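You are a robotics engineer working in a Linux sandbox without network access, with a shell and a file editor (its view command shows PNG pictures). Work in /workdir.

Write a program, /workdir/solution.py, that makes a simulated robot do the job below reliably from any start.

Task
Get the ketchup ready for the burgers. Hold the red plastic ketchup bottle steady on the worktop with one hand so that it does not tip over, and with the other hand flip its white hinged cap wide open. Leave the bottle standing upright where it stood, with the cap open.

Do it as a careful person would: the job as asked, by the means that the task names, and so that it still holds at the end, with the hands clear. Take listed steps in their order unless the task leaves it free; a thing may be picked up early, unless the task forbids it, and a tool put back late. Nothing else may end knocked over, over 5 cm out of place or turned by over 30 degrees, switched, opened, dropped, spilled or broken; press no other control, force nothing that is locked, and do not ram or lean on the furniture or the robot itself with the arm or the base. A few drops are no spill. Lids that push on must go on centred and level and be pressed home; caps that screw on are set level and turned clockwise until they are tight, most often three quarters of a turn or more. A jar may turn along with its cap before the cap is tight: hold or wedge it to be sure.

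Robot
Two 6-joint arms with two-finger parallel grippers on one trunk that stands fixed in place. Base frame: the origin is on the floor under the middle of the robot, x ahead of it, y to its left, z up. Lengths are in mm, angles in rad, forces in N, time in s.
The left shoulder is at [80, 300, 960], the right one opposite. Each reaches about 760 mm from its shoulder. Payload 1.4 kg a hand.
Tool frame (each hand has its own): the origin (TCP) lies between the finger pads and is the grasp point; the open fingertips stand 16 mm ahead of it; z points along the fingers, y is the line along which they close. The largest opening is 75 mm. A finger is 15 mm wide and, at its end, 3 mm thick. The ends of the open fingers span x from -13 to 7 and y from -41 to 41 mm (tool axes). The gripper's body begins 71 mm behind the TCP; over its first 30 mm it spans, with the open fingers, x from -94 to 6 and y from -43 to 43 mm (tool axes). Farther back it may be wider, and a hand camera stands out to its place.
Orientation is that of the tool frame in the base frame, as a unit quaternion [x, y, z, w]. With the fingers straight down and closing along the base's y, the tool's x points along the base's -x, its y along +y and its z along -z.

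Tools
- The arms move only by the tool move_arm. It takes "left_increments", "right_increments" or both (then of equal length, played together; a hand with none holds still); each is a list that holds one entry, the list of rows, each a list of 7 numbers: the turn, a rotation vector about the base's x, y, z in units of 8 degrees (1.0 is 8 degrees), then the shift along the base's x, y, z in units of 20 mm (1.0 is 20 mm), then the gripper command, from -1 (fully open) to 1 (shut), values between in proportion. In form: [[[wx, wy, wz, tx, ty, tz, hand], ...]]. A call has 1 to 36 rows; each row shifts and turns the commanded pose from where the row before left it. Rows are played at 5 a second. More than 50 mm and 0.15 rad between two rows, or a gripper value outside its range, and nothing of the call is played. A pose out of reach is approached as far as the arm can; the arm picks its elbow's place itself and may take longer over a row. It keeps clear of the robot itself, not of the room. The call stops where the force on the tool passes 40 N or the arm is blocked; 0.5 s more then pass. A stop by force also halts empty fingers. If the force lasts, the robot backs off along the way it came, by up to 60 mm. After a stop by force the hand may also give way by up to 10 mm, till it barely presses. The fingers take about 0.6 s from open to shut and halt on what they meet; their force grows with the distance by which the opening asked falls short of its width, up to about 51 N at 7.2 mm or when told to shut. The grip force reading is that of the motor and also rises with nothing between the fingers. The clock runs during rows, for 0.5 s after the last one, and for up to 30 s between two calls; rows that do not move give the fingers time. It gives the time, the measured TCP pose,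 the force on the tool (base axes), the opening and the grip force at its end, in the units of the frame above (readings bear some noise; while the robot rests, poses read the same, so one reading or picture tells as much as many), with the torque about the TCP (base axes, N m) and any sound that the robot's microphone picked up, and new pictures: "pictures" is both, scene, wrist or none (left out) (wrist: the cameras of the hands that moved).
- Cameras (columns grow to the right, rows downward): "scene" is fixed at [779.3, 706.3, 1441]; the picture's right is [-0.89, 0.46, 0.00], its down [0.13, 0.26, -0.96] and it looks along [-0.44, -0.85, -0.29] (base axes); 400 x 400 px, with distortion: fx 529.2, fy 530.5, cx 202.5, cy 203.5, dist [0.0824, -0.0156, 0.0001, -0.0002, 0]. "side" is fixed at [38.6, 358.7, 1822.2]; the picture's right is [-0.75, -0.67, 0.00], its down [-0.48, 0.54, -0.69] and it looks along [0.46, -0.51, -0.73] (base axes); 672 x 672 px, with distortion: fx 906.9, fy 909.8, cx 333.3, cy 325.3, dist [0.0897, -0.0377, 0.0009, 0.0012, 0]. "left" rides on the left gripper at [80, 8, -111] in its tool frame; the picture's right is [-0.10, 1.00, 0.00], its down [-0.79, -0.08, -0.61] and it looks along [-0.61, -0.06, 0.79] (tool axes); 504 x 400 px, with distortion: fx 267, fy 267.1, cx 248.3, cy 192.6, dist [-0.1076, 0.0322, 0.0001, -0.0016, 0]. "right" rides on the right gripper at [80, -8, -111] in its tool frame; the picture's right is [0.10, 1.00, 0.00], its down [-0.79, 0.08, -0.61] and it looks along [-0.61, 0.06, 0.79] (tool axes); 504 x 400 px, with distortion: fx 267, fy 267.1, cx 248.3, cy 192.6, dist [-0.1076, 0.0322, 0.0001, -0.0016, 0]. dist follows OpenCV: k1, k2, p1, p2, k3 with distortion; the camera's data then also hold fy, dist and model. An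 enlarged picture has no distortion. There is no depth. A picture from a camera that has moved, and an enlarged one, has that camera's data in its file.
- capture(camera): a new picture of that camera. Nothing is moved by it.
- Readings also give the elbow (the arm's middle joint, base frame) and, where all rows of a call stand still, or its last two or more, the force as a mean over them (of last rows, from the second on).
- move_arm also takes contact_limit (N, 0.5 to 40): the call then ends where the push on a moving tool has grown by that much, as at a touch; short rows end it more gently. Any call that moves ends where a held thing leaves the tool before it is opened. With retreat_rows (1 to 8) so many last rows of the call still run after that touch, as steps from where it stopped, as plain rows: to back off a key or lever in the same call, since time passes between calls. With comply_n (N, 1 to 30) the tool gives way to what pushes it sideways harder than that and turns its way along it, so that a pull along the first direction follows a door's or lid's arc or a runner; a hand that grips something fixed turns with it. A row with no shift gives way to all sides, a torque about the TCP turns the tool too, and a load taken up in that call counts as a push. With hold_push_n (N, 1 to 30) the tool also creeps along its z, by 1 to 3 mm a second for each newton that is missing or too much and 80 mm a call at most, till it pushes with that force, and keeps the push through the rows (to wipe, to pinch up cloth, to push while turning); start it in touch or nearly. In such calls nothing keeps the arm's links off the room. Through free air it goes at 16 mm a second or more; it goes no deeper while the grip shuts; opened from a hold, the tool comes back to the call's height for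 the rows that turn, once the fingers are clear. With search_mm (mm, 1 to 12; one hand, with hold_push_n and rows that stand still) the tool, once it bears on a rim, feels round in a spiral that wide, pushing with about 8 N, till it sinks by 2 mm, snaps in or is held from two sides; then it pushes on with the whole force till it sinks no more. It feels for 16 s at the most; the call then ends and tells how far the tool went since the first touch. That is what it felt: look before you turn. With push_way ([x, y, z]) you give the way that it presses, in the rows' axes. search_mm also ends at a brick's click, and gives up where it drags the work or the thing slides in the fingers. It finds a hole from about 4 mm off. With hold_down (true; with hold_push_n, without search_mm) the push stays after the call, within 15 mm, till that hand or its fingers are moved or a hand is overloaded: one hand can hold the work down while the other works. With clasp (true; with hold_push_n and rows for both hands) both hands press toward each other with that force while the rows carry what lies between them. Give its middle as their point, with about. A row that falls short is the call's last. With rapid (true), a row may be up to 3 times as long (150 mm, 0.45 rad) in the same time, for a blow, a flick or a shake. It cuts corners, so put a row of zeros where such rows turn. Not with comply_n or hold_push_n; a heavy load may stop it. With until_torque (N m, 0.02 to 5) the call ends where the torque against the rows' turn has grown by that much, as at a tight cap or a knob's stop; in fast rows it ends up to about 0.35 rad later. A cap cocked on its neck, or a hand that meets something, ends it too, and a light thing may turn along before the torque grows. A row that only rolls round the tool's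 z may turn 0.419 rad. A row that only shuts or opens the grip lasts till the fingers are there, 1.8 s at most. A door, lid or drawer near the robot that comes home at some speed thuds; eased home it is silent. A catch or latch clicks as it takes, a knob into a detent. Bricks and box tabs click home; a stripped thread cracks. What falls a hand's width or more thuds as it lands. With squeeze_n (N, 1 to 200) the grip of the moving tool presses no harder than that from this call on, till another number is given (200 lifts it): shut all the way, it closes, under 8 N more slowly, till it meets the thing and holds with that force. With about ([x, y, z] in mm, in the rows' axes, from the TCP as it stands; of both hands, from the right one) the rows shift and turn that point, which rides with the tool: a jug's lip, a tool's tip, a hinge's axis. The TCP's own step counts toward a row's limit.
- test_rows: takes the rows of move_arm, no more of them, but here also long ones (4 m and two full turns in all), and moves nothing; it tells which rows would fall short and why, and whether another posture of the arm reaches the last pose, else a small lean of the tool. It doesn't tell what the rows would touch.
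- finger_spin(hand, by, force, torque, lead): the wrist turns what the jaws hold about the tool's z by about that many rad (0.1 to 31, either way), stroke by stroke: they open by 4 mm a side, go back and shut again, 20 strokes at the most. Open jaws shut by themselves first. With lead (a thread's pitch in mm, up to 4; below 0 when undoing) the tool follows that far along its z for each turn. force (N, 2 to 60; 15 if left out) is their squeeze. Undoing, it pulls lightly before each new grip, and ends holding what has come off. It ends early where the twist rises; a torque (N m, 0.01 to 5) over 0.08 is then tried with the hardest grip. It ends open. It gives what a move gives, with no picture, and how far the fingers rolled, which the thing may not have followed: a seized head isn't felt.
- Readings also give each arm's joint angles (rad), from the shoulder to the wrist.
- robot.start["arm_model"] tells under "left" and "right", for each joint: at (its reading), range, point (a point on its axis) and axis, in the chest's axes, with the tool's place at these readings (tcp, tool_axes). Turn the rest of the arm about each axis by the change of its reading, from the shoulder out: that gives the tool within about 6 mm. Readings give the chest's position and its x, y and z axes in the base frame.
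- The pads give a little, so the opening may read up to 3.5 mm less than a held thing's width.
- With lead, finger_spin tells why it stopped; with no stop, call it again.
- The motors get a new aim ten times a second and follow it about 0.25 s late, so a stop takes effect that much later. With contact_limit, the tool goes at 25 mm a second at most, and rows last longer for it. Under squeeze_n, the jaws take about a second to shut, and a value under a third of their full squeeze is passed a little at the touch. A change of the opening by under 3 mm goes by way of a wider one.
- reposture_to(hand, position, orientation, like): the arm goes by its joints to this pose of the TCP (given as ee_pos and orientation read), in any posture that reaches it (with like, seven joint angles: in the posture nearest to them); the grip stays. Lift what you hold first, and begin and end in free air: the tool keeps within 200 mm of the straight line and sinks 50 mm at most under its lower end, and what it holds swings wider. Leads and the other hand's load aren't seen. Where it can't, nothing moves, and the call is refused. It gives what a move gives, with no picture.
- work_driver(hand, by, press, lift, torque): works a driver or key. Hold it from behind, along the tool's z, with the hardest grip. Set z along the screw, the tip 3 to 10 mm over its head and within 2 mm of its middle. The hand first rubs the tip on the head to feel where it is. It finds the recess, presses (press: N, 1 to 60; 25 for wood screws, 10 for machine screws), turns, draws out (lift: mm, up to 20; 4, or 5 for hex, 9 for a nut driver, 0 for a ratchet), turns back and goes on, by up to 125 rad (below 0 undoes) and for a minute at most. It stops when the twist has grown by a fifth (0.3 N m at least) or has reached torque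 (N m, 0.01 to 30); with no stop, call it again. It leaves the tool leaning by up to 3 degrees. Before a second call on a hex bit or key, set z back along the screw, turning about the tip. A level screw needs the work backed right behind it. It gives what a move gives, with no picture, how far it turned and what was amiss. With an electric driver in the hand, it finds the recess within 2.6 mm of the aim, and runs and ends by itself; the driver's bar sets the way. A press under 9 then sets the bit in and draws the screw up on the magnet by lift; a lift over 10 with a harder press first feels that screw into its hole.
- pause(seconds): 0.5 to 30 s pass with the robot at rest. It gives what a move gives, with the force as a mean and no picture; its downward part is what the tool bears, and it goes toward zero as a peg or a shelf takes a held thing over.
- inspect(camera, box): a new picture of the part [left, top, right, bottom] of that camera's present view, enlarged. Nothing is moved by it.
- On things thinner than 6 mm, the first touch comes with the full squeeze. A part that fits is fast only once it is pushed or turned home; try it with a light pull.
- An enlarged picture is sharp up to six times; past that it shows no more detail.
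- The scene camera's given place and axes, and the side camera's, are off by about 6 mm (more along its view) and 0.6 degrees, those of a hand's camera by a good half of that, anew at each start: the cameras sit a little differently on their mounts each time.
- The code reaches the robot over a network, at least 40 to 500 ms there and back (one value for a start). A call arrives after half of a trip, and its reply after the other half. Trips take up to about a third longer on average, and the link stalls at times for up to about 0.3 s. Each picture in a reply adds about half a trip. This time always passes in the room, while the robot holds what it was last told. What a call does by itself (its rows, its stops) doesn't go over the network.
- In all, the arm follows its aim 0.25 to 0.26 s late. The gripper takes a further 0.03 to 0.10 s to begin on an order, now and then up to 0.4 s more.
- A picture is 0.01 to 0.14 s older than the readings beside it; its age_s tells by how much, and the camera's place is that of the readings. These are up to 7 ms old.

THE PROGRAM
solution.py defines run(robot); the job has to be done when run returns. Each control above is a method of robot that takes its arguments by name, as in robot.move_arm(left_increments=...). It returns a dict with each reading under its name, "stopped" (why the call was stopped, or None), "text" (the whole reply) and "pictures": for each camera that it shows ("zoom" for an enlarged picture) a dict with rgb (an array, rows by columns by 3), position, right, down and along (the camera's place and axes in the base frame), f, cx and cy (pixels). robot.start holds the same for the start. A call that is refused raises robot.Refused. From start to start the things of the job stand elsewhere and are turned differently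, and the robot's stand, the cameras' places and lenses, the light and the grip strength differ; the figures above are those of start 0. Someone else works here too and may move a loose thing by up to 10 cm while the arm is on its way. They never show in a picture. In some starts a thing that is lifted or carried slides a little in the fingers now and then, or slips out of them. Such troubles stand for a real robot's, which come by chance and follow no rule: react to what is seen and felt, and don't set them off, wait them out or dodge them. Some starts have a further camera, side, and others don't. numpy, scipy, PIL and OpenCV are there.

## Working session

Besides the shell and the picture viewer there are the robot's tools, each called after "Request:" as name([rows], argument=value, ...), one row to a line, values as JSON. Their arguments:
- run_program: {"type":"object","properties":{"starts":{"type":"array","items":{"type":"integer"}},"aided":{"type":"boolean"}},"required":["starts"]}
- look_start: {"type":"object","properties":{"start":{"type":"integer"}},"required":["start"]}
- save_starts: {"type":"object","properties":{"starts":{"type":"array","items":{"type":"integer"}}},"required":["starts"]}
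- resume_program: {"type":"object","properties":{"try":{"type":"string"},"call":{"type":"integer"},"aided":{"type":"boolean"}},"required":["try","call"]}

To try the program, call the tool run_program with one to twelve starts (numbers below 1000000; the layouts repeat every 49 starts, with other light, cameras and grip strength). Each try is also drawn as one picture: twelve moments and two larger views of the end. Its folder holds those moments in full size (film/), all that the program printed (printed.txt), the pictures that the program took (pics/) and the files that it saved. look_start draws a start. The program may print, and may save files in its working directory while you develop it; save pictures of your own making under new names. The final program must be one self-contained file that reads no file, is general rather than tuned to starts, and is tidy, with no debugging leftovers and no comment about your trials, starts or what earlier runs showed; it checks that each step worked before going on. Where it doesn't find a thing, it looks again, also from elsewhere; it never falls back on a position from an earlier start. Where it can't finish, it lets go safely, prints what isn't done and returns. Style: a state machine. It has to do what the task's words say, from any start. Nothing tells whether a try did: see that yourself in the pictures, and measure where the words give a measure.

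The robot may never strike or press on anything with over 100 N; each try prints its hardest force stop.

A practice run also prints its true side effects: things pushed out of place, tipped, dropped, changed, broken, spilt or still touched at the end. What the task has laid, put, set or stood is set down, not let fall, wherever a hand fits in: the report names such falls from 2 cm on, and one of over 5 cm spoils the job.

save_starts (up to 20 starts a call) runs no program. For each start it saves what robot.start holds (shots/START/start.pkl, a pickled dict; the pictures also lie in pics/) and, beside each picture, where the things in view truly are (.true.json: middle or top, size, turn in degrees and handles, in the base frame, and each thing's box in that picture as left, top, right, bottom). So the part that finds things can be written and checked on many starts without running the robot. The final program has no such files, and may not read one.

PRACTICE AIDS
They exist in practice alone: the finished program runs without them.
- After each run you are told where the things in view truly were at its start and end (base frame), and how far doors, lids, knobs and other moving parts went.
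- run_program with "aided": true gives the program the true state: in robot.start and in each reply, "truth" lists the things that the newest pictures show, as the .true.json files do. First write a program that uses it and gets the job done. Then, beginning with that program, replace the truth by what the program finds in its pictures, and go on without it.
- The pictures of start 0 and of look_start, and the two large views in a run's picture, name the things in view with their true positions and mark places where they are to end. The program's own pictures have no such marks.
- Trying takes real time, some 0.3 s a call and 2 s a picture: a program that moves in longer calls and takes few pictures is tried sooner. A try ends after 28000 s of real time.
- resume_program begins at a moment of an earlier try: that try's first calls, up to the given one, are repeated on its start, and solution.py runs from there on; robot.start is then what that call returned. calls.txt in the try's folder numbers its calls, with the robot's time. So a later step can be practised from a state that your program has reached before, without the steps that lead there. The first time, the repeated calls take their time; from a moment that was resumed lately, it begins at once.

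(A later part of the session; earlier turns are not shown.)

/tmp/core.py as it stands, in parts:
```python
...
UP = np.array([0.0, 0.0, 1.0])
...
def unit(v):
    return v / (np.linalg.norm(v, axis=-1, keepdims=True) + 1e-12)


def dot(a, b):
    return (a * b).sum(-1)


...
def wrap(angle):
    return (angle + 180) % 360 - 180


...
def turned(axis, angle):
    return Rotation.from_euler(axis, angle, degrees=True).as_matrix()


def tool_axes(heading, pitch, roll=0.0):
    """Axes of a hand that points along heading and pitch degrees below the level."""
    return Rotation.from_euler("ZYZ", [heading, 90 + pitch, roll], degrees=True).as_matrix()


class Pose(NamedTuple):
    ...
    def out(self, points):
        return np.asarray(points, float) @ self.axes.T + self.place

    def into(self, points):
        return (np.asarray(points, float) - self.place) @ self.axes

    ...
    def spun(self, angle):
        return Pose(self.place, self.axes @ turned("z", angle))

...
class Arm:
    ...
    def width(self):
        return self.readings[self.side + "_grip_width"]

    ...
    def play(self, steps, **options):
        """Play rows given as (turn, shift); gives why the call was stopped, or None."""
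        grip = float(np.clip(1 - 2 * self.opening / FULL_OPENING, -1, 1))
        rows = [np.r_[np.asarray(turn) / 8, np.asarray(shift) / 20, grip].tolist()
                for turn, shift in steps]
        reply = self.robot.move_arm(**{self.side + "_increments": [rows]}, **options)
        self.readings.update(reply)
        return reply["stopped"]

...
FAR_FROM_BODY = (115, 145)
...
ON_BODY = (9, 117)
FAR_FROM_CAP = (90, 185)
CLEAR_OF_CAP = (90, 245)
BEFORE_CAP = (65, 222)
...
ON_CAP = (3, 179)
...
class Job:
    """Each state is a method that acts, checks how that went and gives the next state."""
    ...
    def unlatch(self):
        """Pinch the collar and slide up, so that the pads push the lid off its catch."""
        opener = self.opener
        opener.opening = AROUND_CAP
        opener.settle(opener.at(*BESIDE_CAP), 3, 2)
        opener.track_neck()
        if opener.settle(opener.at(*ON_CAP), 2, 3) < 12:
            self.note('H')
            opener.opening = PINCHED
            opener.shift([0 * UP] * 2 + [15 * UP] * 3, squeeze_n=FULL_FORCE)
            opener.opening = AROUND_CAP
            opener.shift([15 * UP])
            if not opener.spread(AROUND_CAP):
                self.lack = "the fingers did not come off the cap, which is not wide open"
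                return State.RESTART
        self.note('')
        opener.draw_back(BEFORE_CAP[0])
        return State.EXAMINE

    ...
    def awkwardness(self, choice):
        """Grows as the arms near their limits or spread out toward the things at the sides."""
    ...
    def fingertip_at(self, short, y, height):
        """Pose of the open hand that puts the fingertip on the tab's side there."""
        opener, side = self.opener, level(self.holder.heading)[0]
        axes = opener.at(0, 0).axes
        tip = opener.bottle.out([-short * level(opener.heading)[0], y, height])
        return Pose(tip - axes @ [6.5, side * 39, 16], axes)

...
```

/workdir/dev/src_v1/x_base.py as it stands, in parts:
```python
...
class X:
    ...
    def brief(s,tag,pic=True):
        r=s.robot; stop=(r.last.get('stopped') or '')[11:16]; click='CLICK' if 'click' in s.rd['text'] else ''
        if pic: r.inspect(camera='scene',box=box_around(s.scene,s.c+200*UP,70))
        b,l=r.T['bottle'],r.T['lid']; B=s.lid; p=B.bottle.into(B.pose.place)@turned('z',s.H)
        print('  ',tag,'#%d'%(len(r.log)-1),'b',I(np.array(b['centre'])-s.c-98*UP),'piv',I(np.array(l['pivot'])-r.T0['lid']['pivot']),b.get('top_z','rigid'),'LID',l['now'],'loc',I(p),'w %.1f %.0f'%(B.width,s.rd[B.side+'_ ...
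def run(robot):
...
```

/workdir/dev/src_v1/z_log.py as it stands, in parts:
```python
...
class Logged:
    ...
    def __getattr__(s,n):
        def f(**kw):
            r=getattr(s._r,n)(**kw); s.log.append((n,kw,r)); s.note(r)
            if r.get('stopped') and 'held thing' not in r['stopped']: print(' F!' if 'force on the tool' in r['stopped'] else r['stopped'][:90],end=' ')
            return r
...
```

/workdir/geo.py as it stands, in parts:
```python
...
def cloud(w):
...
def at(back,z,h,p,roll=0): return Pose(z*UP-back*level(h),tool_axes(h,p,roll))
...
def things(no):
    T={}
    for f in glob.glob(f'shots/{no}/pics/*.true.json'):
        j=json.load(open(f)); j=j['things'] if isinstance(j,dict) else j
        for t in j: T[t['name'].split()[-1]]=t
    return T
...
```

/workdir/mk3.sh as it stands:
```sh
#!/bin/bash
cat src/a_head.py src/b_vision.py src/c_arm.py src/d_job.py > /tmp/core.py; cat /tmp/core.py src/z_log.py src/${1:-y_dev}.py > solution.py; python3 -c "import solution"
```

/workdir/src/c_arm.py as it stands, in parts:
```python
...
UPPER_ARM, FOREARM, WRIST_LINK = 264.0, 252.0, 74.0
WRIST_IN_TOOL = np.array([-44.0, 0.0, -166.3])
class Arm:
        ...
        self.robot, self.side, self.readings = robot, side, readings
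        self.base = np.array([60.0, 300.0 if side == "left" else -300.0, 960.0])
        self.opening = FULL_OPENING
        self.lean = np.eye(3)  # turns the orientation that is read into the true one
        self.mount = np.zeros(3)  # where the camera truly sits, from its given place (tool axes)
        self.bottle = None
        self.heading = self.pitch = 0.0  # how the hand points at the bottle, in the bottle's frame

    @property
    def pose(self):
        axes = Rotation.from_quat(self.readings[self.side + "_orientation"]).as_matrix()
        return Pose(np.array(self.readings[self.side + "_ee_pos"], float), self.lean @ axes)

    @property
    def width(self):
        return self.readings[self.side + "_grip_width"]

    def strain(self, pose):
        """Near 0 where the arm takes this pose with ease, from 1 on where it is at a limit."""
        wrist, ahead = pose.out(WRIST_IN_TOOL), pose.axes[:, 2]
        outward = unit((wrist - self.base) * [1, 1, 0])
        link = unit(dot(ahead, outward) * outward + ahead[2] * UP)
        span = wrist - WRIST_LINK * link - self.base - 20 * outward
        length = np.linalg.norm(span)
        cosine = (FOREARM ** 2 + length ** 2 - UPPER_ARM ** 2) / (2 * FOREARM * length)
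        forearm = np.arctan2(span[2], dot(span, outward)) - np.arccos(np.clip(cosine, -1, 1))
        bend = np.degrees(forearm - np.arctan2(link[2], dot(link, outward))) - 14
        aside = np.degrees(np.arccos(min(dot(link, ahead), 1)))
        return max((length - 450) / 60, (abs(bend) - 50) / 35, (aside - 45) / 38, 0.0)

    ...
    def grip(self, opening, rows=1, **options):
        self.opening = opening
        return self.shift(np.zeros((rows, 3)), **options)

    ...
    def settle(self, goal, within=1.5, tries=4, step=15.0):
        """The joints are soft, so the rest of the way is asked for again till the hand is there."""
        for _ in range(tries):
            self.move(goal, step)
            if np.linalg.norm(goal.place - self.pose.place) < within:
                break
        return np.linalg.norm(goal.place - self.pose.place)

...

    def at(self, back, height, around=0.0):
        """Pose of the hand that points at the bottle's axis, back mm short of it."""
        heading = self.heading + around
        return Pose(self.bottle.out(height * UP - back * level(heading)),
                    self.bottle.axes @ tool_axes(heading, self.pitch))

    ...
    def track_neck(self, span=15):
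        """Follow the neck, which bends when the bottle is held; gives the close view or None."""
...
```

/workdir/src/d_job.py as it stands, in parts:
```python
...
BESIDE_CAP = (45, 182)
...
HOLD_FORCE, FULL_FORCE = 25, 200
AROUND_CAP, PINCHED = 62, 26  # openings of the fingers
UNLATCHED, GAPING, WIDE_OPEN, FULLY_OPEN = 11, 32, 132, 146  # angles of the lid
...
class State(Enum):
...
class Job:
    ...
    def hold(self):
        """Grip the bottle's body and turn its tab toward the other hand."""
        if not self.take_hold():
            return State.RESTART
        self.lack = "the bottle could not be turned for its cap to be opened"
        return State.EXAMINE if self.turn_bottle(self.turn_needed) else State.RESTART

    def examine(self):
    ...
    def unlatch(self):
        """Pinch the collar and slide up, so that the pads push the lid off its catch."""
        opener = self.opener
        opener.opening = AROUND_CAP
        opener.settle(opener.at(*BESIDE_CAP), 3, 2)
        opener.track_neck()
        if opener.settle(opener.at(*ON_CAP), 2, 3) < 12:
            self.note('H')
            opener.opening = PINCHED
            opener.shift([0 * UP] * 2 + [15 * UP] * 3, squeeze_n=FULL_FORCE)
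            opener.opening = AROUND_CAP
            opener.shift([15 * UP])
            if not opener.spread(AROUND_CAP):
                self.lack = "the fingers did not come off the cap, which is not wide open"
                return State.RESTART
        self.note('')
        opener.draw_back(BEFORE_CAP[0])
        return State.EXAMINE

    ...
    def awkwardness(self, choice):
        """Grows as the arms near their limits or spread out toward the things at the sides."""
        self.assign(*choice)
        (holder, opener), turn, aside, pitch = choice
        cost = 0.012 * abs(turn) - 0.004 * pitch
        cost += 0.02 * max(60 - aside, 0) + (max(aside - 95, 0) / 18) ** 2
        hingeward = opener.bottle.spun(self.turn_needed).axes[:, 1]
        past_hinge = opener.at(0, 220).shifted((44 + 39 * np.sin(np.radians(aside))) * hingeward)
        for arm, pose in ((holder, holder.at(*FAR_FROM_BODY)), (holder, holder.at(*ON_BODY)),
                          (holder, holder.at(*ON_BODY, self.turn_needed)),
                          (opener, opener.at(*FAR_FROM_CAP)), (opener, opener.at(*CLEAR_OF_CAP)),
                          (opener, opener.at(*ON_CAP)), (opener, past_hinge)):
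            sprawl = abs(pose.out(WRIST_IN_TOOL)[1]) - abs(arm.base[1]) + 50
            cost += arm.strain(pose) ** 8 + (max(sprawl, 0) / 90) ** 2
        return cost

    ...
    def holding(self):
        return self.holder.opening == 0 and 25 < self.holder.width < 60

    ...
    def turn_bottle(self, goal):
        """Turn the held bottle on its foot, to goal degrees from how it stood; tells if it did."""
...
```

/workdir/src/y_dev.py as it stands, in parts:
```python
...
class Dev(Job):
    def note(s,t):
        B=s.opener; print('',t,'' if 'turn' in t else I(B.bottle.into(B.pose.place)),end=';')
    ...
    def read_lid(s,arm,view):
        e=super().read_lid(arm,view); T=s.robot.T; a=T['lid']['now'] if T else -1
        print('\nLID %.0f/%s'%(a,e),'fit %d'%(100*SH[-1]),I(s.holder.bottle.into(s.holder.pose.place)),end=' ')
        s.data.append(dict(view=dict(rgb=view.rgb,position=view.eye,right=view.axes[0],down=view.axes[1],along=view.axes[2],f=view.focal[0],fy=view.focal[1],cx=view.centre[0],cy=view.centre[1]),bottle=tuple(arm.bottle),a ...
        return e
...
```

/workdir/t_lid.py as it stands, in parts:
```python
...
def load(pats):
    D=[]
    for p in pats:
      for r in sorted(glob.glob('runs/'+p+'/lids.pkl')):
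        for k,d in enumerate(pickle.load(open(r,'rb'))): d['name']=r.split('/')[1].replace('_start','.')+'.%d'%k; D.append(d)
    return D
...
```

View /workdir/runs/052_start2014/m.png

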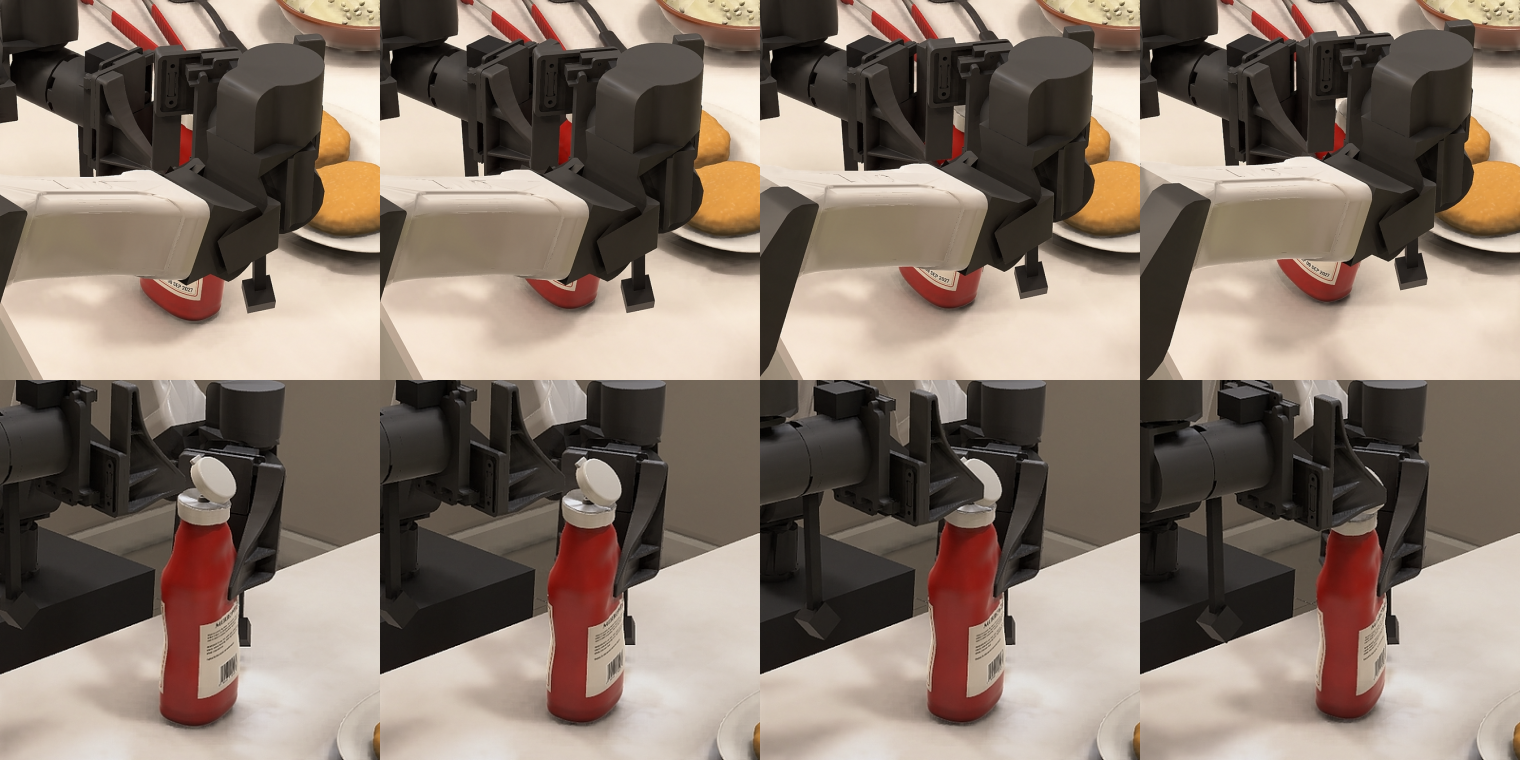

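```bash
cd /workdir; cat > t_pinch.py <<'E'
import sys,pickle,glob,re; sys.path.insert(0,'/tmp')
from core import *
rows=[]
for f in sorted(glob.glob('runs/0[3-9]*/out.pkl')):
    name=f.split('/')[1].replace('_start','.')
    if name<sys.argv[1]: continue
    txt=open(f.replace('out.pkl','printed.txt')).read()
    m=re.findall(r'(left|right) (-?\d+) (-?\d+) (\d+):',txt.split('LID')[0])
    if not m: continue
    h,turn,aside,pitch=m[-1]; o='left' if h=='right' else 'right'
    L=pickle.load(open(f,'rb')); P=[]; W=[]
    for i,(n,kw,r) in enumerate(L):
        if kw.get('squeeze_n')==200:
            a=[t['now'] for n2,k2,r2 in L[i:] for t in r2.get('truth') or [] if 'lid' in t['name']]
            P.append('%s%d/%d>%d'%('!' if 'force on' in (r['stopped'] or '') else 'h' if r['stopped'] else '',r[o+'_grip_width'],r[o+'_grasp_force'],a[0] if a else -1))
        if n=='move_arm' and r[h+'_grasp_force']>12: W.append(r[h+'_grip_width'])
    rows.append((abs(int(aside)),int(pitch),name,h[0],int(turn),'w%d-%d'%(W[0],min(W)),' '.join(P)))
for r in sorted(rows): print(*r)
E
python3 t_pinch.py 046
```

```text
30 0 048.31 r 50 w42-37 h26/0>0
30 0 049.20 r 20 w0-0 30/32>0 h26/0>3 28/13>143
30 0 051.2001 r 25 w43-37 !26/0>2
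30 10 048.24 r 10 w42-38 !35/45>0
40 20 049.18 r 70 w40-37 h25/0>1
50 0 048.5 l -70 w43-37 h26/0>0 30/35>0 28/19>135
50 0 049.17 l -30 w42-37 29/31>2 !26/0>1
50 0 049.21 l -25 w41-38 !26/0>0 h25/0>4
50 0 051.2014 l -70 w43-36 h25/0>0 !25/0>0
50 20 049.15 r 60 w43-37 h25/0>1
60 0 048.7 r 5 w41-37 !41/61>0
60 0 049.10 r 40 w41-37 30/24>0 h26/0>0 !25/0>1
60 0 051.2002 r 10 w41-38 28/28>17
60 0 051.2011 l -55 w43-37 28/17>131
60 10 048.43 l 0 w43-38 h26/0>9
100 10 049.22 r 40 w42-38 !38/55>13
100 10 051.2009 l -60 w42-37 !25/0>0
100 20 048.16 r 5 w40-37 !27/20>16
100 20 048.48 r 60 w42-37 h26/0>10
100 20 048.9 r 50 w42-38 !27/18>14
100 20 049.11 r 45 w41-37 h25/0>7
100 20 049.19 l -60 w43-37 !41/33>4
100 20 051.2005 l -25 w44-39 33/45>1
100 20 051.2018 r 50 w43-39 h23/0>19
110 0 049.8 l -10 w41-37 h25/0>0 28/23>0 25/0>35
110 0 051.2015 l -35 w42-37 40/52>0 27/13>0 28/18>65
110 0 051.2017 l -10 w41-37 27/15>77 !42/54>0 !37/54>0 !25/0>0 h25/0>0 h25/0>0 !39/42>0
110 20 051.2004 l 0 w42-38 h24/0>58
```

```bash
cd /workdir; for r in 043_start* 046_start0 047_start1 045_start*; do :; done; for d in runs/04[1-7]*; do echo -n "$(basename $d | sed s/_start/./) $(head -1 $d/printed.txt | cut -c1-22) | "; done | fold -w 2000 | head -c 2500
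```

```text
041.0 [54.7] | 041.11 [30.4] | 041.14 [45.4] | 041.19  F! [50.6] | 041.25  F! [-0.0, 89.7] | 041.30 [44.5] | 041.32  F! [0.1, 0.7, 68.0] | 041.38  F! [-0.0, 85.7] | 041.4  F! [41.0] | 041.44  F!  F! [0.4, 0.4, 0.4 | 041.48 [21.0] | 041.9  F! [-0.0, 0.7, 48.8] | 042.0  F! [-0.0, -0.0, -0.0, | 042.11  F!  F! [0.0, 0.4, 0.4 | 042.19 [0.1, -0.0, -0.0, -0.0 | 042.25  F! [-0.0, -0.0, 0.7,  | 042.30 [0.5, 0.0, 0.1, 0.8, 6 | 042.38  F! [-0.0, 0.1, 0.1, 0 | 042.44 [0.1, -0.0, 0.7, 45.4] | 042.9 [-0.0, -0.0, -0.0, -0. | 043.11  H [20,1,187]   L 0.8  | 043.15  H [-5,3,169]   L 59.2 | 043.2  H [-3,-2,177] F!    L | 043.22  H [17,0,183]   L 51.9 | 043.27  H [-4,-1,177]   L 0.2 | 043.28  H [18,-1,185] F!    L | 043.30  H [19,0,185]   L -0.0 | 043.4  H [18,-1,184]   L -0. | 043.48  H [18,1,186]   L -0.0 | 043.7  H [-4,0,174]   L 0.8  | 044.14 (1, 0, 0, 160, 20) del | 044.16 (1, 0, 0, 170, 20) del | 044.25 (1, 0, 15, 150, 10) de | 044.28 (0, 180, -15, 160, 20) | 044.36 (0, 0, -20, 160, 20) d | 044.37 (1, 0, 5, 160, 20) del | 044.42 (1, 180, 0, 150, 10) d | 044.43 (0, 0, 0, 160, 20) del | 044.44 (0, 180, 10, 170, 20)  | 044.45 (0, 180, -10, 160, 10) | 045.14 (1, 0, 0, 160, 20) del | 045.16 (1, 0, 0, 170, 20) del | 045.28 (0, 180, -15, 160, 20) | 045.36 (0, 0, -20, 160, 20) d | 045.37 (1, 0, 5, 160, 20) del | 045.42 (1, 180, 0, 150, 10) d | 045.43 (0, 0, 0, 160, 20) del | 045.44 (0, 180, 10, 170, 20)  | 046.0 left (60, 95, 10) | 046.14 right (10, 95, 20) | 046.2 left (15, 25, 10) | 046.34 right (0, 45, 0) | 046.35 left (20, 25, 0) | 046.4 right (40, 25, 20) | 047.1 left (60, 30, 10) | 047.12 right (60, 30, 0) | 047.13 right (65, 110, 0) | 047.29 right (70, 40, 0) | 047.3 left (60, 60, 20) | 047.35 left (50, 30, 10) | 047.38 left (50, 100, 20) | 047.44 left (0, 110, 20) | 047.45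 left (25, 100, 20) | 047.6 left (35, 110, 0) | 
```

```bash
cd /workdir; cat t_plan2.py
```

```text
from geo import *
import time
class R: pass
def seg(a,b,n=12): return a+np.linspace(0,1,n)[:,None]*(b-a)
for no in range(49):
    T=things(no); b=Pose(np.r_[T['bottle']['centre'][:2],910.],turned('z',T['bottle']['yaw']))
    r=R(); r.start={}; j=Job(r)
    for a in j.arms: a.bottle=b
    t=time.time(); j.plan(); t=time.time()-t; A,B=j.holder,j.opener
    PA=[A.at(*FAR_FROM_BODY),A.at(*ON_BODY),A.at(*ON_BODY,j.turn_needed),A.at(*FAR_FROM_CAP)]; far=B.at(*FAR_FROM_CAP); g0=min(gap(p,75,B.at(*CLEAR_OF_CAP),75) for p in PA[:3])
    B.bottle=b.spun(j.turn_needed); B.heading-=j.turn_needed
    PB=[far,B.at(*BEFORE_CAP),B.at(*ON_CAP),j.fingertip_at(-2,-22,172),j.fingertip_at(-3,44,207),B.at(*CLEAR_OF_CAP)]
    g=min(gap(PA[2],42,p,w) for p,w in zip(PB,(75,75,62,75,75)))
    clear=[]
    for k,t_ in T.items():
        if k in('bottle','lid') or 'size' not in t_: continue
        O=Pose(np.array(t_['centre']),turned('z',t_.get('yaw',0) or 0)); sz=np.array(t_['size'])/2
        def d(P):
            q=np.abs(O.into(P))
            if k=='roll': return np.hypot(np.maximum(np.hypot(q[:,0],q[:,1])-sz[0],0),np.maximum(q[:,2]-sz[2],0)).min()
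            return np.linalg.norm(np.maximum(q-sz,0),axis=1).min()
        m=min(min(d(p.out(cloud(75)[::7])),d(seg(p.out(WRIST_IN_TOOL),p.out(WRIST_IN_TOOL)+unit((a.base-p.out(WRIST_IN_TOOL))*[1,1,0])*150))-35) for a,P in ((A,PA),(B,PB)) for p in P)
        if m<50: clear.append((k,int(m)))
    print(no,int(wrap(b.yaw-90)),A.side[0],j.choice[1:],'%.2f %.2f'%(max(map(A.strain,PA)),max(map(B.strain,PB))),int(g0),int(g),*clear)
print(t)
```

```bash
cd /workdir; head -5 geo.py; cat > t_plan3.py <<'E'
from geo import *
from multiprocessing import Pool
class R: pass
def seg(a,b,n=12): return a+np.linspace(0,1,n)[:,None]*(b-a)
def parts(self,pose):
    wrist, ahead = pose.out(WRIST_IN_TOOL), pose.axes[:, 2]
    outward = unit((wrist - self.base) * [1, 1, 0])
    link = unit(dot(ahead, outward) * outward + ahead[2] * UP)
    span = wrist - WRIST_LINK * link - self.base - 20 * outward
    length = np.linalg.norm(span)
    cosine = (FOREARM ** 2 + length ** 2 - UPPER_ARM ** 2) / (2 * FOREARM * length)
    forearm = np.arctan2(span[2], dot(span, outward)) - np.arccos(np.clip(cosine, -1, 1))
    bend = np.degrees(forearm - np.arctan2(link[2], dot(link, outward))) - 14
    aside = np.degrees(np.arccos(min(dot(link, ahead), 1)))
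    return (length - 450) / 60, (abs(bend) - 50) / 35, (aside - 45) / 38
def one(no):
    T=things(no); b=Pose(np.r_[T['bottle']['centre'][:2],910.],turned('z',T['bottle']['yaw']))
    r=R(); r.start={}; j=Job(r); out=[]
    for pitch in (0,10,20):
        for a in j.arms: a.bottle=b
        ch=min([(arms, turn, aside, pitch) for arms in (j.arms, j.arms[::-1]) for aside in range(30, 111, 10) for turn in range(-15, min(aside + 31, 71), 5)],key=j.awkwardness); c=j.awkwardness(ch); A,B=j.holder,j.opener
        PA=[A.at(*FAR_FROM_BODY),A.at(*ON_BODY),A.at(*ON_BODY,j.turn_needed),A.at(*FAR_FROM_CAP)]; far=B.at(*FAR_FROM_CAP)
        B.bottle=b.spun(j.turn_needed); B.heading-=j.turn_needed
        PB=[far,B.at(*BEFORE_CAP),B.at(*ON_CAP),j.fingertip_at(-2,-22,172),j.fingertip_at(-3,44,207),B.at(*CLEAR_OF_CAP)]
        S=np.array([parts(B,p) for p in PB]); i,k=np.unravel_index(S.argmax(),S.shape); m=999
        if 'roll' in T:
            t_=T['roll']; O=Pose(np.array(t_['centre']),np.eye(3)); sz=np.array(t_['size'])/2
            def d(P): q=np.abs(O.into(P)); return np.hypot(np.maximum(np.hypot(q[:,0],q[:,1])-sz[0],0),np.maximum(q[:,2]-sz[2],0)).min()
            m=min(min(d(p.out(cloud(75)[::7])),d(seg(p.out(WRIST_IN_TOOL),p.out(WRIST_IN_TOOL)+unit((a.base-p.out(WRIST_IN_TOOL))*[1,1,0])*150))-35) for a,P in ((A,PA),(B,PB)) for p in P)
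        out.append((c,'%s%d,%d c%.2f %.2f/%.2f%s%d r%d'%(A.side[0],ch[1],ch[2],c,max(map(A.strain,PA)),S.max(),'LBA'[k],i,m)))
    return '%d %d: '%(no,wrap(b.yaw-90))+' | '.join(o[1] for o in out) if min(out)==out[0] else ''
with Pool() as p: print('\n'.join(x for x in p.map(one,range(49)) if x))
E
python3 t_plan3.py
```

```text
import sys,json,glob; sys.path.insert(0,'/tmp')
from core import *
from scipy.spatial import cKDTree
from functools import lru_cache
@lru_cache(None)
2 -106: l55,60 c0.69 0.27/0.60A0 r105 | l60,60 c0.71 0.43/0.47L4 r121 | l65,50 c1.01 0.59/0.52L4 r176
5 -81: l70,50 c1.15 0.57/0.54L4 r152 | l60,30 c1.45 0.57/0.66L4 r180 | l60,30 c15.58 0.57/1.30L4 r191
6 54: l35,110 c4.65 0.90/0.72L2 r161 | l40,110 c6.69 1.04/0.99L2 r177 | l45,110 c25.15 1.17/1.39L2 r198
8 30: l15,100 c4.11 0.84/0.76A0 r122 | l15,110 c4.64 0.84/0.79L2 r143 | l25,110 c8.13 1.12/1.01L2 r174
10 114: r35,60 c0.53 0.17/0.64A5 r80 | r40,50 c0.70 0.35/0.40L4 r68 | r35,30 c1.09 0.17/0.56L4 r80
12 106: r60,30 c5.78 0.79/0.75L4 r82 | r60,30 c59.57 0.79/1.27L4 r82 | r60,30 c628.97 0.79/1.90L4 r82
17 -137: l25,50 c0.63 0.47/0.46L4 r199 | l30,40 c0.92 0.62/0.46L4 r249 | l40,30 c3.46 0.91/0.68L4 r286
20 135: r30,30 c1.11 0.55/0.55L4 r109 | r40,30 c3.82 0.99/0.77L4 r109 | r45,30 c48.54 1.23/1.28L4 r109
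21 -139: l30,60 c0.55 0.65/0.51L4 r199 | l25,40 c0.81 0.50/0.48L4 r250 | l35,30 c2.29 0.80/0.64L4 r298
23 -89: l65,50 c1.03 0.27/0.51L4 r129 | l70,40 c1.25 0.33/0.45L4 r172 | l60,30 c5.90 0.27/1.09L4 r184
26 -143: l20,40 c0.77 0.48/0.32L4 r169 | l25,30 c1.13 0.63/0.42L4 r209 | l40,30 c8.52 1.06/0.81L4 r238
29 69: r65,40 c2.52 1.03/0.57L4 r183 | r60,30 c2.96 1.03/0.88L4 r198 | l70,110 c2.70 0.45/0.49A0 r83
31 127: r50,30 c3.37 0.96/0.55L4 r120 | r55,30 c26.50 1.09/0.99L4 r119 | r55,30 c331.07 1.09/1.62L4 r119
33 141: r30,60 c0.46 0.53/0.53L4 r134 | r35,50 c0.69 0.68/0.45L4 r131 | r35,30 c1.36 0.68/0.56L4 r131
34 143: r20,60 c0.27 0.31/0.58A0 r107 | r25,60 c0.31 0.47/0.51L4 r107 | r25,40 c0.65 0.47/0.41L4 r107
41 151: r25,30 c1.54 0.78/0.48L4 r59 | r30,30 c11.91 1.00/0.90L4 r59 | r35,30 c160.21 1.25/1.45L4 r59
42 160: r5,60 c0.18 0.56/0.54A0 r57 | r15,60 c0.31 0.68/0.40L4 r57 | r10,40 c0.68 0.56/0.53L4 r57
47 144: r30,30 c2.93 0.83/0.61L4 r59 | r40,30 c22.17 1.11/0.95L4 r59 | r40,30 c285.87 1.11/1.58L4 r59
```

```bash
cd /workdir; cat > t_width.py <<'E'
import sys,pickle,glob,re; sys.path.insert(0,'/tmp')
from core import *
for f in sorted(glob.glob('runs/'+sys.argv[1]+'/out.pkl')):
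    name=f.split('/')[1].replace('_start','.')
    txt=open(f.replace('out.pkl','printed.txt')).read()
    m=re.findall(r'(left|right) (-?\d+) (-?\d+) (\d+):',txt.split('LID')[0])
    if not m: continue
    h=m[-1][0]; L=pickle.load(open(f,'rb')); out=[]; w=99; on=False; op=False; tl=0
    for i,(n,kw,r) in enumerate(L):
        if kw.get('squeeze_n')==25: on=True
        if not on: continue
        if kw.get('squeeze_n')==200: out.append('P')
        for t in r.get('truth') or []:
            if 'lid' in t['name']:
                if t['now']>10 and not op: op=True; out.append('OPEN')
                if n=='inspect': tl=max(tl,abs(t['axis'][2])*57)
        if n=='move_arm':
            if h+'_increments' in kw and len(kw[h+'_increments'][0])>3: out.append('T')
            if r[h+'_grip_width']>w+3 and r[h+'_grasp_force']<12: break
            if abs(r[h+'_grip_width']-w)>.8: w=r[h+'_grip_width']; out.append('%.0f/%.0f'%(w,r[h+'_grasp_force']))
    print(name,*out,'tilt %d'%tl)
E
python3 t_width.py '051*';python3 t_width.py '048*'
```

```text
051.2001 43/17 T 40/22 P OPEN 38/21 T 37/21 tilt 0
051.2002 41/22 P OPEN 40/21 38/22 tilt 1
051.2004 42/21 41/21 P OPEN 39/20 tilt 1
051.2005 44/20 T 43/22 P OPEN 42/18 40/21 T tilt 1
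051.2009 42/20 T 41/22 P OPEN 39/22 38/23 T tilt 1
051.2011 43/16 T 40/23 P OPEN 38/22 T tilt 3
051.2014 44/17 T 41/20 P P OPEN 39/21 37/21 T tilt 19
051.2015 43/18 T 41/21 P P P OPEN 38/21 T tilt 1
051.2017 42/20 41/20 P OPEN 37/22 P P P P P P tilt 1
051.2018 44/17 T 42/21 P OPEN 40/20 T tilt 2
048.16 41/22 P OPEN 39/19 38/23 tilt 1
048.24 42/21 P OPEN 40/19 40/20 38/22 tilt 0
048.31 43/20 T 42/22 P OPEN 39/21 T tilt 3
048.43 43/21 42/21 P OPEN 41/20 40/22 tilt 1
048.48 43/16 T 40/22 P OPEN 38/22 T tilt 5
048.5 43/16 T 41/21 P P P OPEN 38/21 T T tilt 1
048.7 42/20 40/22 P OPEN 39/20 38/22 tilt 0
048.9 42/21 T 41/21 P OPEN 39/21 T 42/9 tilt 5
```

```bash
cd /workdir; cat > mkreplay.py <<'E'
import pickle,sys
L=pickle.load(open('runs/051_start2014/out.pkl','rb'))
lo,hi,opening=int(sys.argv[1]),int(sys.argv[2]),float(sys.argv[3])
g=1-2*opening/75
calls=[('move_arm',dict(left_increments=[[[0]*6+[g]]]))]+[(n,kw) for n,kw,r in L[lo+1:hi]]
for n,kw in calls:
    if 'left_increments' in kw:
        for row in kw['left_increments'][0]: row[6]=g
open('solution.py','w').write('''
CALLS=%r
def run(robot):
    for i,(n,kw) in enumerate(CALLS):
        r=getattr(robot,n)(**kw)
        T={t['name'].split()[-1]:t for t in r.get('truth') or []}
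        if n=='move_arm': last=r
        if n=='inspect' or 'left_increments' in kw: print(i+%d,n,T.get('bottle',{}).get('centre'),T.get('lid',{}).get('axis'),T.get('lid',{}).get('now'),last['left_ee_pos'],last['left_grip_width'],last['left_grasp_force'],last['left_contact_force'])
'''%(calls,lo))
E
python3 mkreplay.py 77 117 38
```

```text
(no output)
```

Request:
resume_program(try="051_start2014", call=77, aided=true)

```text
start 2014: the program ran to its end; ended at 160 s after 40 calls; force stops 1, the hardest at 40 N; side effects: ketchup is still touched; picture: runs/053_start2014/film.png
truly, at the start (base frame, mm): tomato ketchup bottle middle [492.0, 102.0, 1008.0], turned 9.0 degrees; tomato ketchup bottle flip lid middle [492.0, 102.0, 1110.0], turned to -0.0 degrees (shut 0.0, open 150.0); kitchen roll middle [428.0, -417.0, 1025.0], turned -60.0 degrees; dish brush middle [400.0, -625.0, 930.0], turned -78.0 degrees; washing-up liquid middle [410.0, -800.0, 979.0], turned -90.0 degrees; bun top middle [681.0, 282.0, 931.0]; serving platter middle [682.0, 225.0, 920.0], turned -90.0 degrees; bun top middle [681.0, 169.0, 931.0]; tongs middle [618.0, 566.0, 925.0], turned 92.0 degrees
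truly, at the end (base frame, mm): tomato ketchup bottle middle [495.0, 101.0, 1008.0]; tomato ketchup bottle flip lid middle [533.0, 114.0, 1112.0], turned to 150.0 degrees (shut 0.0, open 150.0); bun top middle [681.0, 169.0, 931.0]; serving platter middle [682.0, 225.0, 920.0], turned -90.0 degrees; bun top middle [681.0, 282.0, 931.0]; mayonnaise tub middle [828.0, -197.0, 946.0], turned -90.0 degrees
truly, parts that move: tomato ketchup bottle flip lid turns from 0 (shut) to 150 (open) degrees: -0 at the start, -0 to 150 on the way, 150 at the end
77 move_arm [482.0, 90.0, 1009.0] [-0.33, 0.94, 0.03] 0.7 [471.3, 102.7, 1031.1] 40.9 21.5 [-3.8, -2.2, 1.7]
81 inspect [482.0, 90.0, 1009.0] [-0.32, 0.95, 0.03] 0.7 [471.4, 102.8, 1031.2] 40.9 21.5 [-4.5, -3.2, 1.6]
88 move_arm [487.0, 93.0, 1010.0] [-0.32, 0.95, 0.03] 42.7 [476.9, 105.8, 1032.7] 40.7 20.9 [-4.1, -2.6, -0.6]
91 inspect [487.0, 93.0, 1010.0] [-0.31, 0.95, 0.04] 42.7 [477.0, 105.9, 1032.8] 40.7 20.9 [-3.8, -2.8, -0.1]
101 move_arm [495.0, 101.0, 1008.0] [-0.37, 0.93, 0.03] 145.2 [482.9, 112.7, 1030.6] 39.4 17.9 [-1.5, -1.5, 1.6]
104 inspect [495.0, 101.0, 1008.0] [-0.36, 0.93, 0.03] 145.2 [482.9, 112.8, 1030.6] 39.4 17.9 [-0.8, -1.3, 1.5]
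113 move_arm [494.0, 101.0, 1008.0] [-0.37, 0.93, 0.02] 150.0 [482.3, 112.5, 1030.0] 39.4 18.0 [-1.0, -0.1, 1.7]
116 inspect [495.0, 101.0, 1008.0] [-0.37, 0.93, 0.02] 150.0 [482.3, 112.6, 1030.0] 39.4 17.7 [0.2, 0.1, 2.6]
```

```bash
cd /workdir; cat > ed.py <<'E'
def edit(p,*pairs):
    s=open(p).read()
    for a,b in pairs:
        assert s.count(a)==1,(a,s.count(a)); s=s.replace(a,b)
    open(p,'w').write(s)
E
python3 - <<'E'
from ed import edit
edit('src/c_arm.py',
('''    def at(self, back, height, around=0.0):''','''    def at(self, back, height, around=0.0, least_pitch=0.0):'''),
('''tool_axes(heading, self.pitch))''','''tool_axes(heading, max(self.pitch, least_pitch)))'''),
('''    def strain(self''','''    @property
    def squeeze(self):
        return self.readings[self.side + "_grasp_force"]

    def strain(self'''))
edit('src/d_job.py',
('''        opener.opening = AROUND_CAP
        opener.settle(opener.at(*BESIDE_CAP), 3, 2)
        opener.track_neck()
        if opener.settle(opener.at(*ON_CAP), 2, 3) < 12:
            self.note('H')
''','''        pitch = next((pitch for pitch in PINCH_PITCHES
                      if opener.strain(opener.at(*ON_CAP, least_pitch=pitch)) < 1.05), 0)
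        opener.opening = AROUND_CAP
        opener.settle(opener.at(*BESIDE_CAP, least_pitch=pitch), 3, 2)
        opener.track_neck()
        if opener.settle(opener.at(*ON_CAP, least_pitch=pitch), 2, 3) < 12:
            self.note('H%d' % pitch)
'''),
('''AROUND_CAP, PINCHED''','''PINCH_PITCHES = (20, 15, 10, 5)  # the steeper the hand, the better its pads get under the lid
AROUND_CAP, PINCHED'''),
('''(opener, opener.at(*ON_CAP)), (opener, past_hinge)):''','''(opener, opener.at(*ON_CAP, least_pitch=10)), (opener, past_hinge)):'''),
('''        return State.EXAMINE if self.turn_bottle(self.turn_needed) else State.RESTART
''','''        if not self.turn_bottle(self.turn_needed):
            return State.RESTART
        self.holder.grip(self.holder.width - 3.5)  # no further, as the bottle goes soft when open
        return State.EXAMINE
'''),
('''        return self.holder.opening == 0 and 25 < self.holder.width < 60''','''        return self.holder.squeeze > 4 and 25 < self.holder.width < 60'''))
E
sed -i "s/I(s.holder.bottle.into(s.holder.pose.place)),end=' ')/I(s.holder.bottle.into(s.holder.pose.place)),'%dN'%s.holder.squeeze,end=' ')/" src/y_dev.py
./mk3.sh y_dev; python3 -c "print([49*62+k for k in (5,6,8,10,12,17,20,21,29,47)])"
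```

```text
[3043, 3044, 3046, 3048, 3050, 3055, 3058, 3059, 3067, 3085]
```

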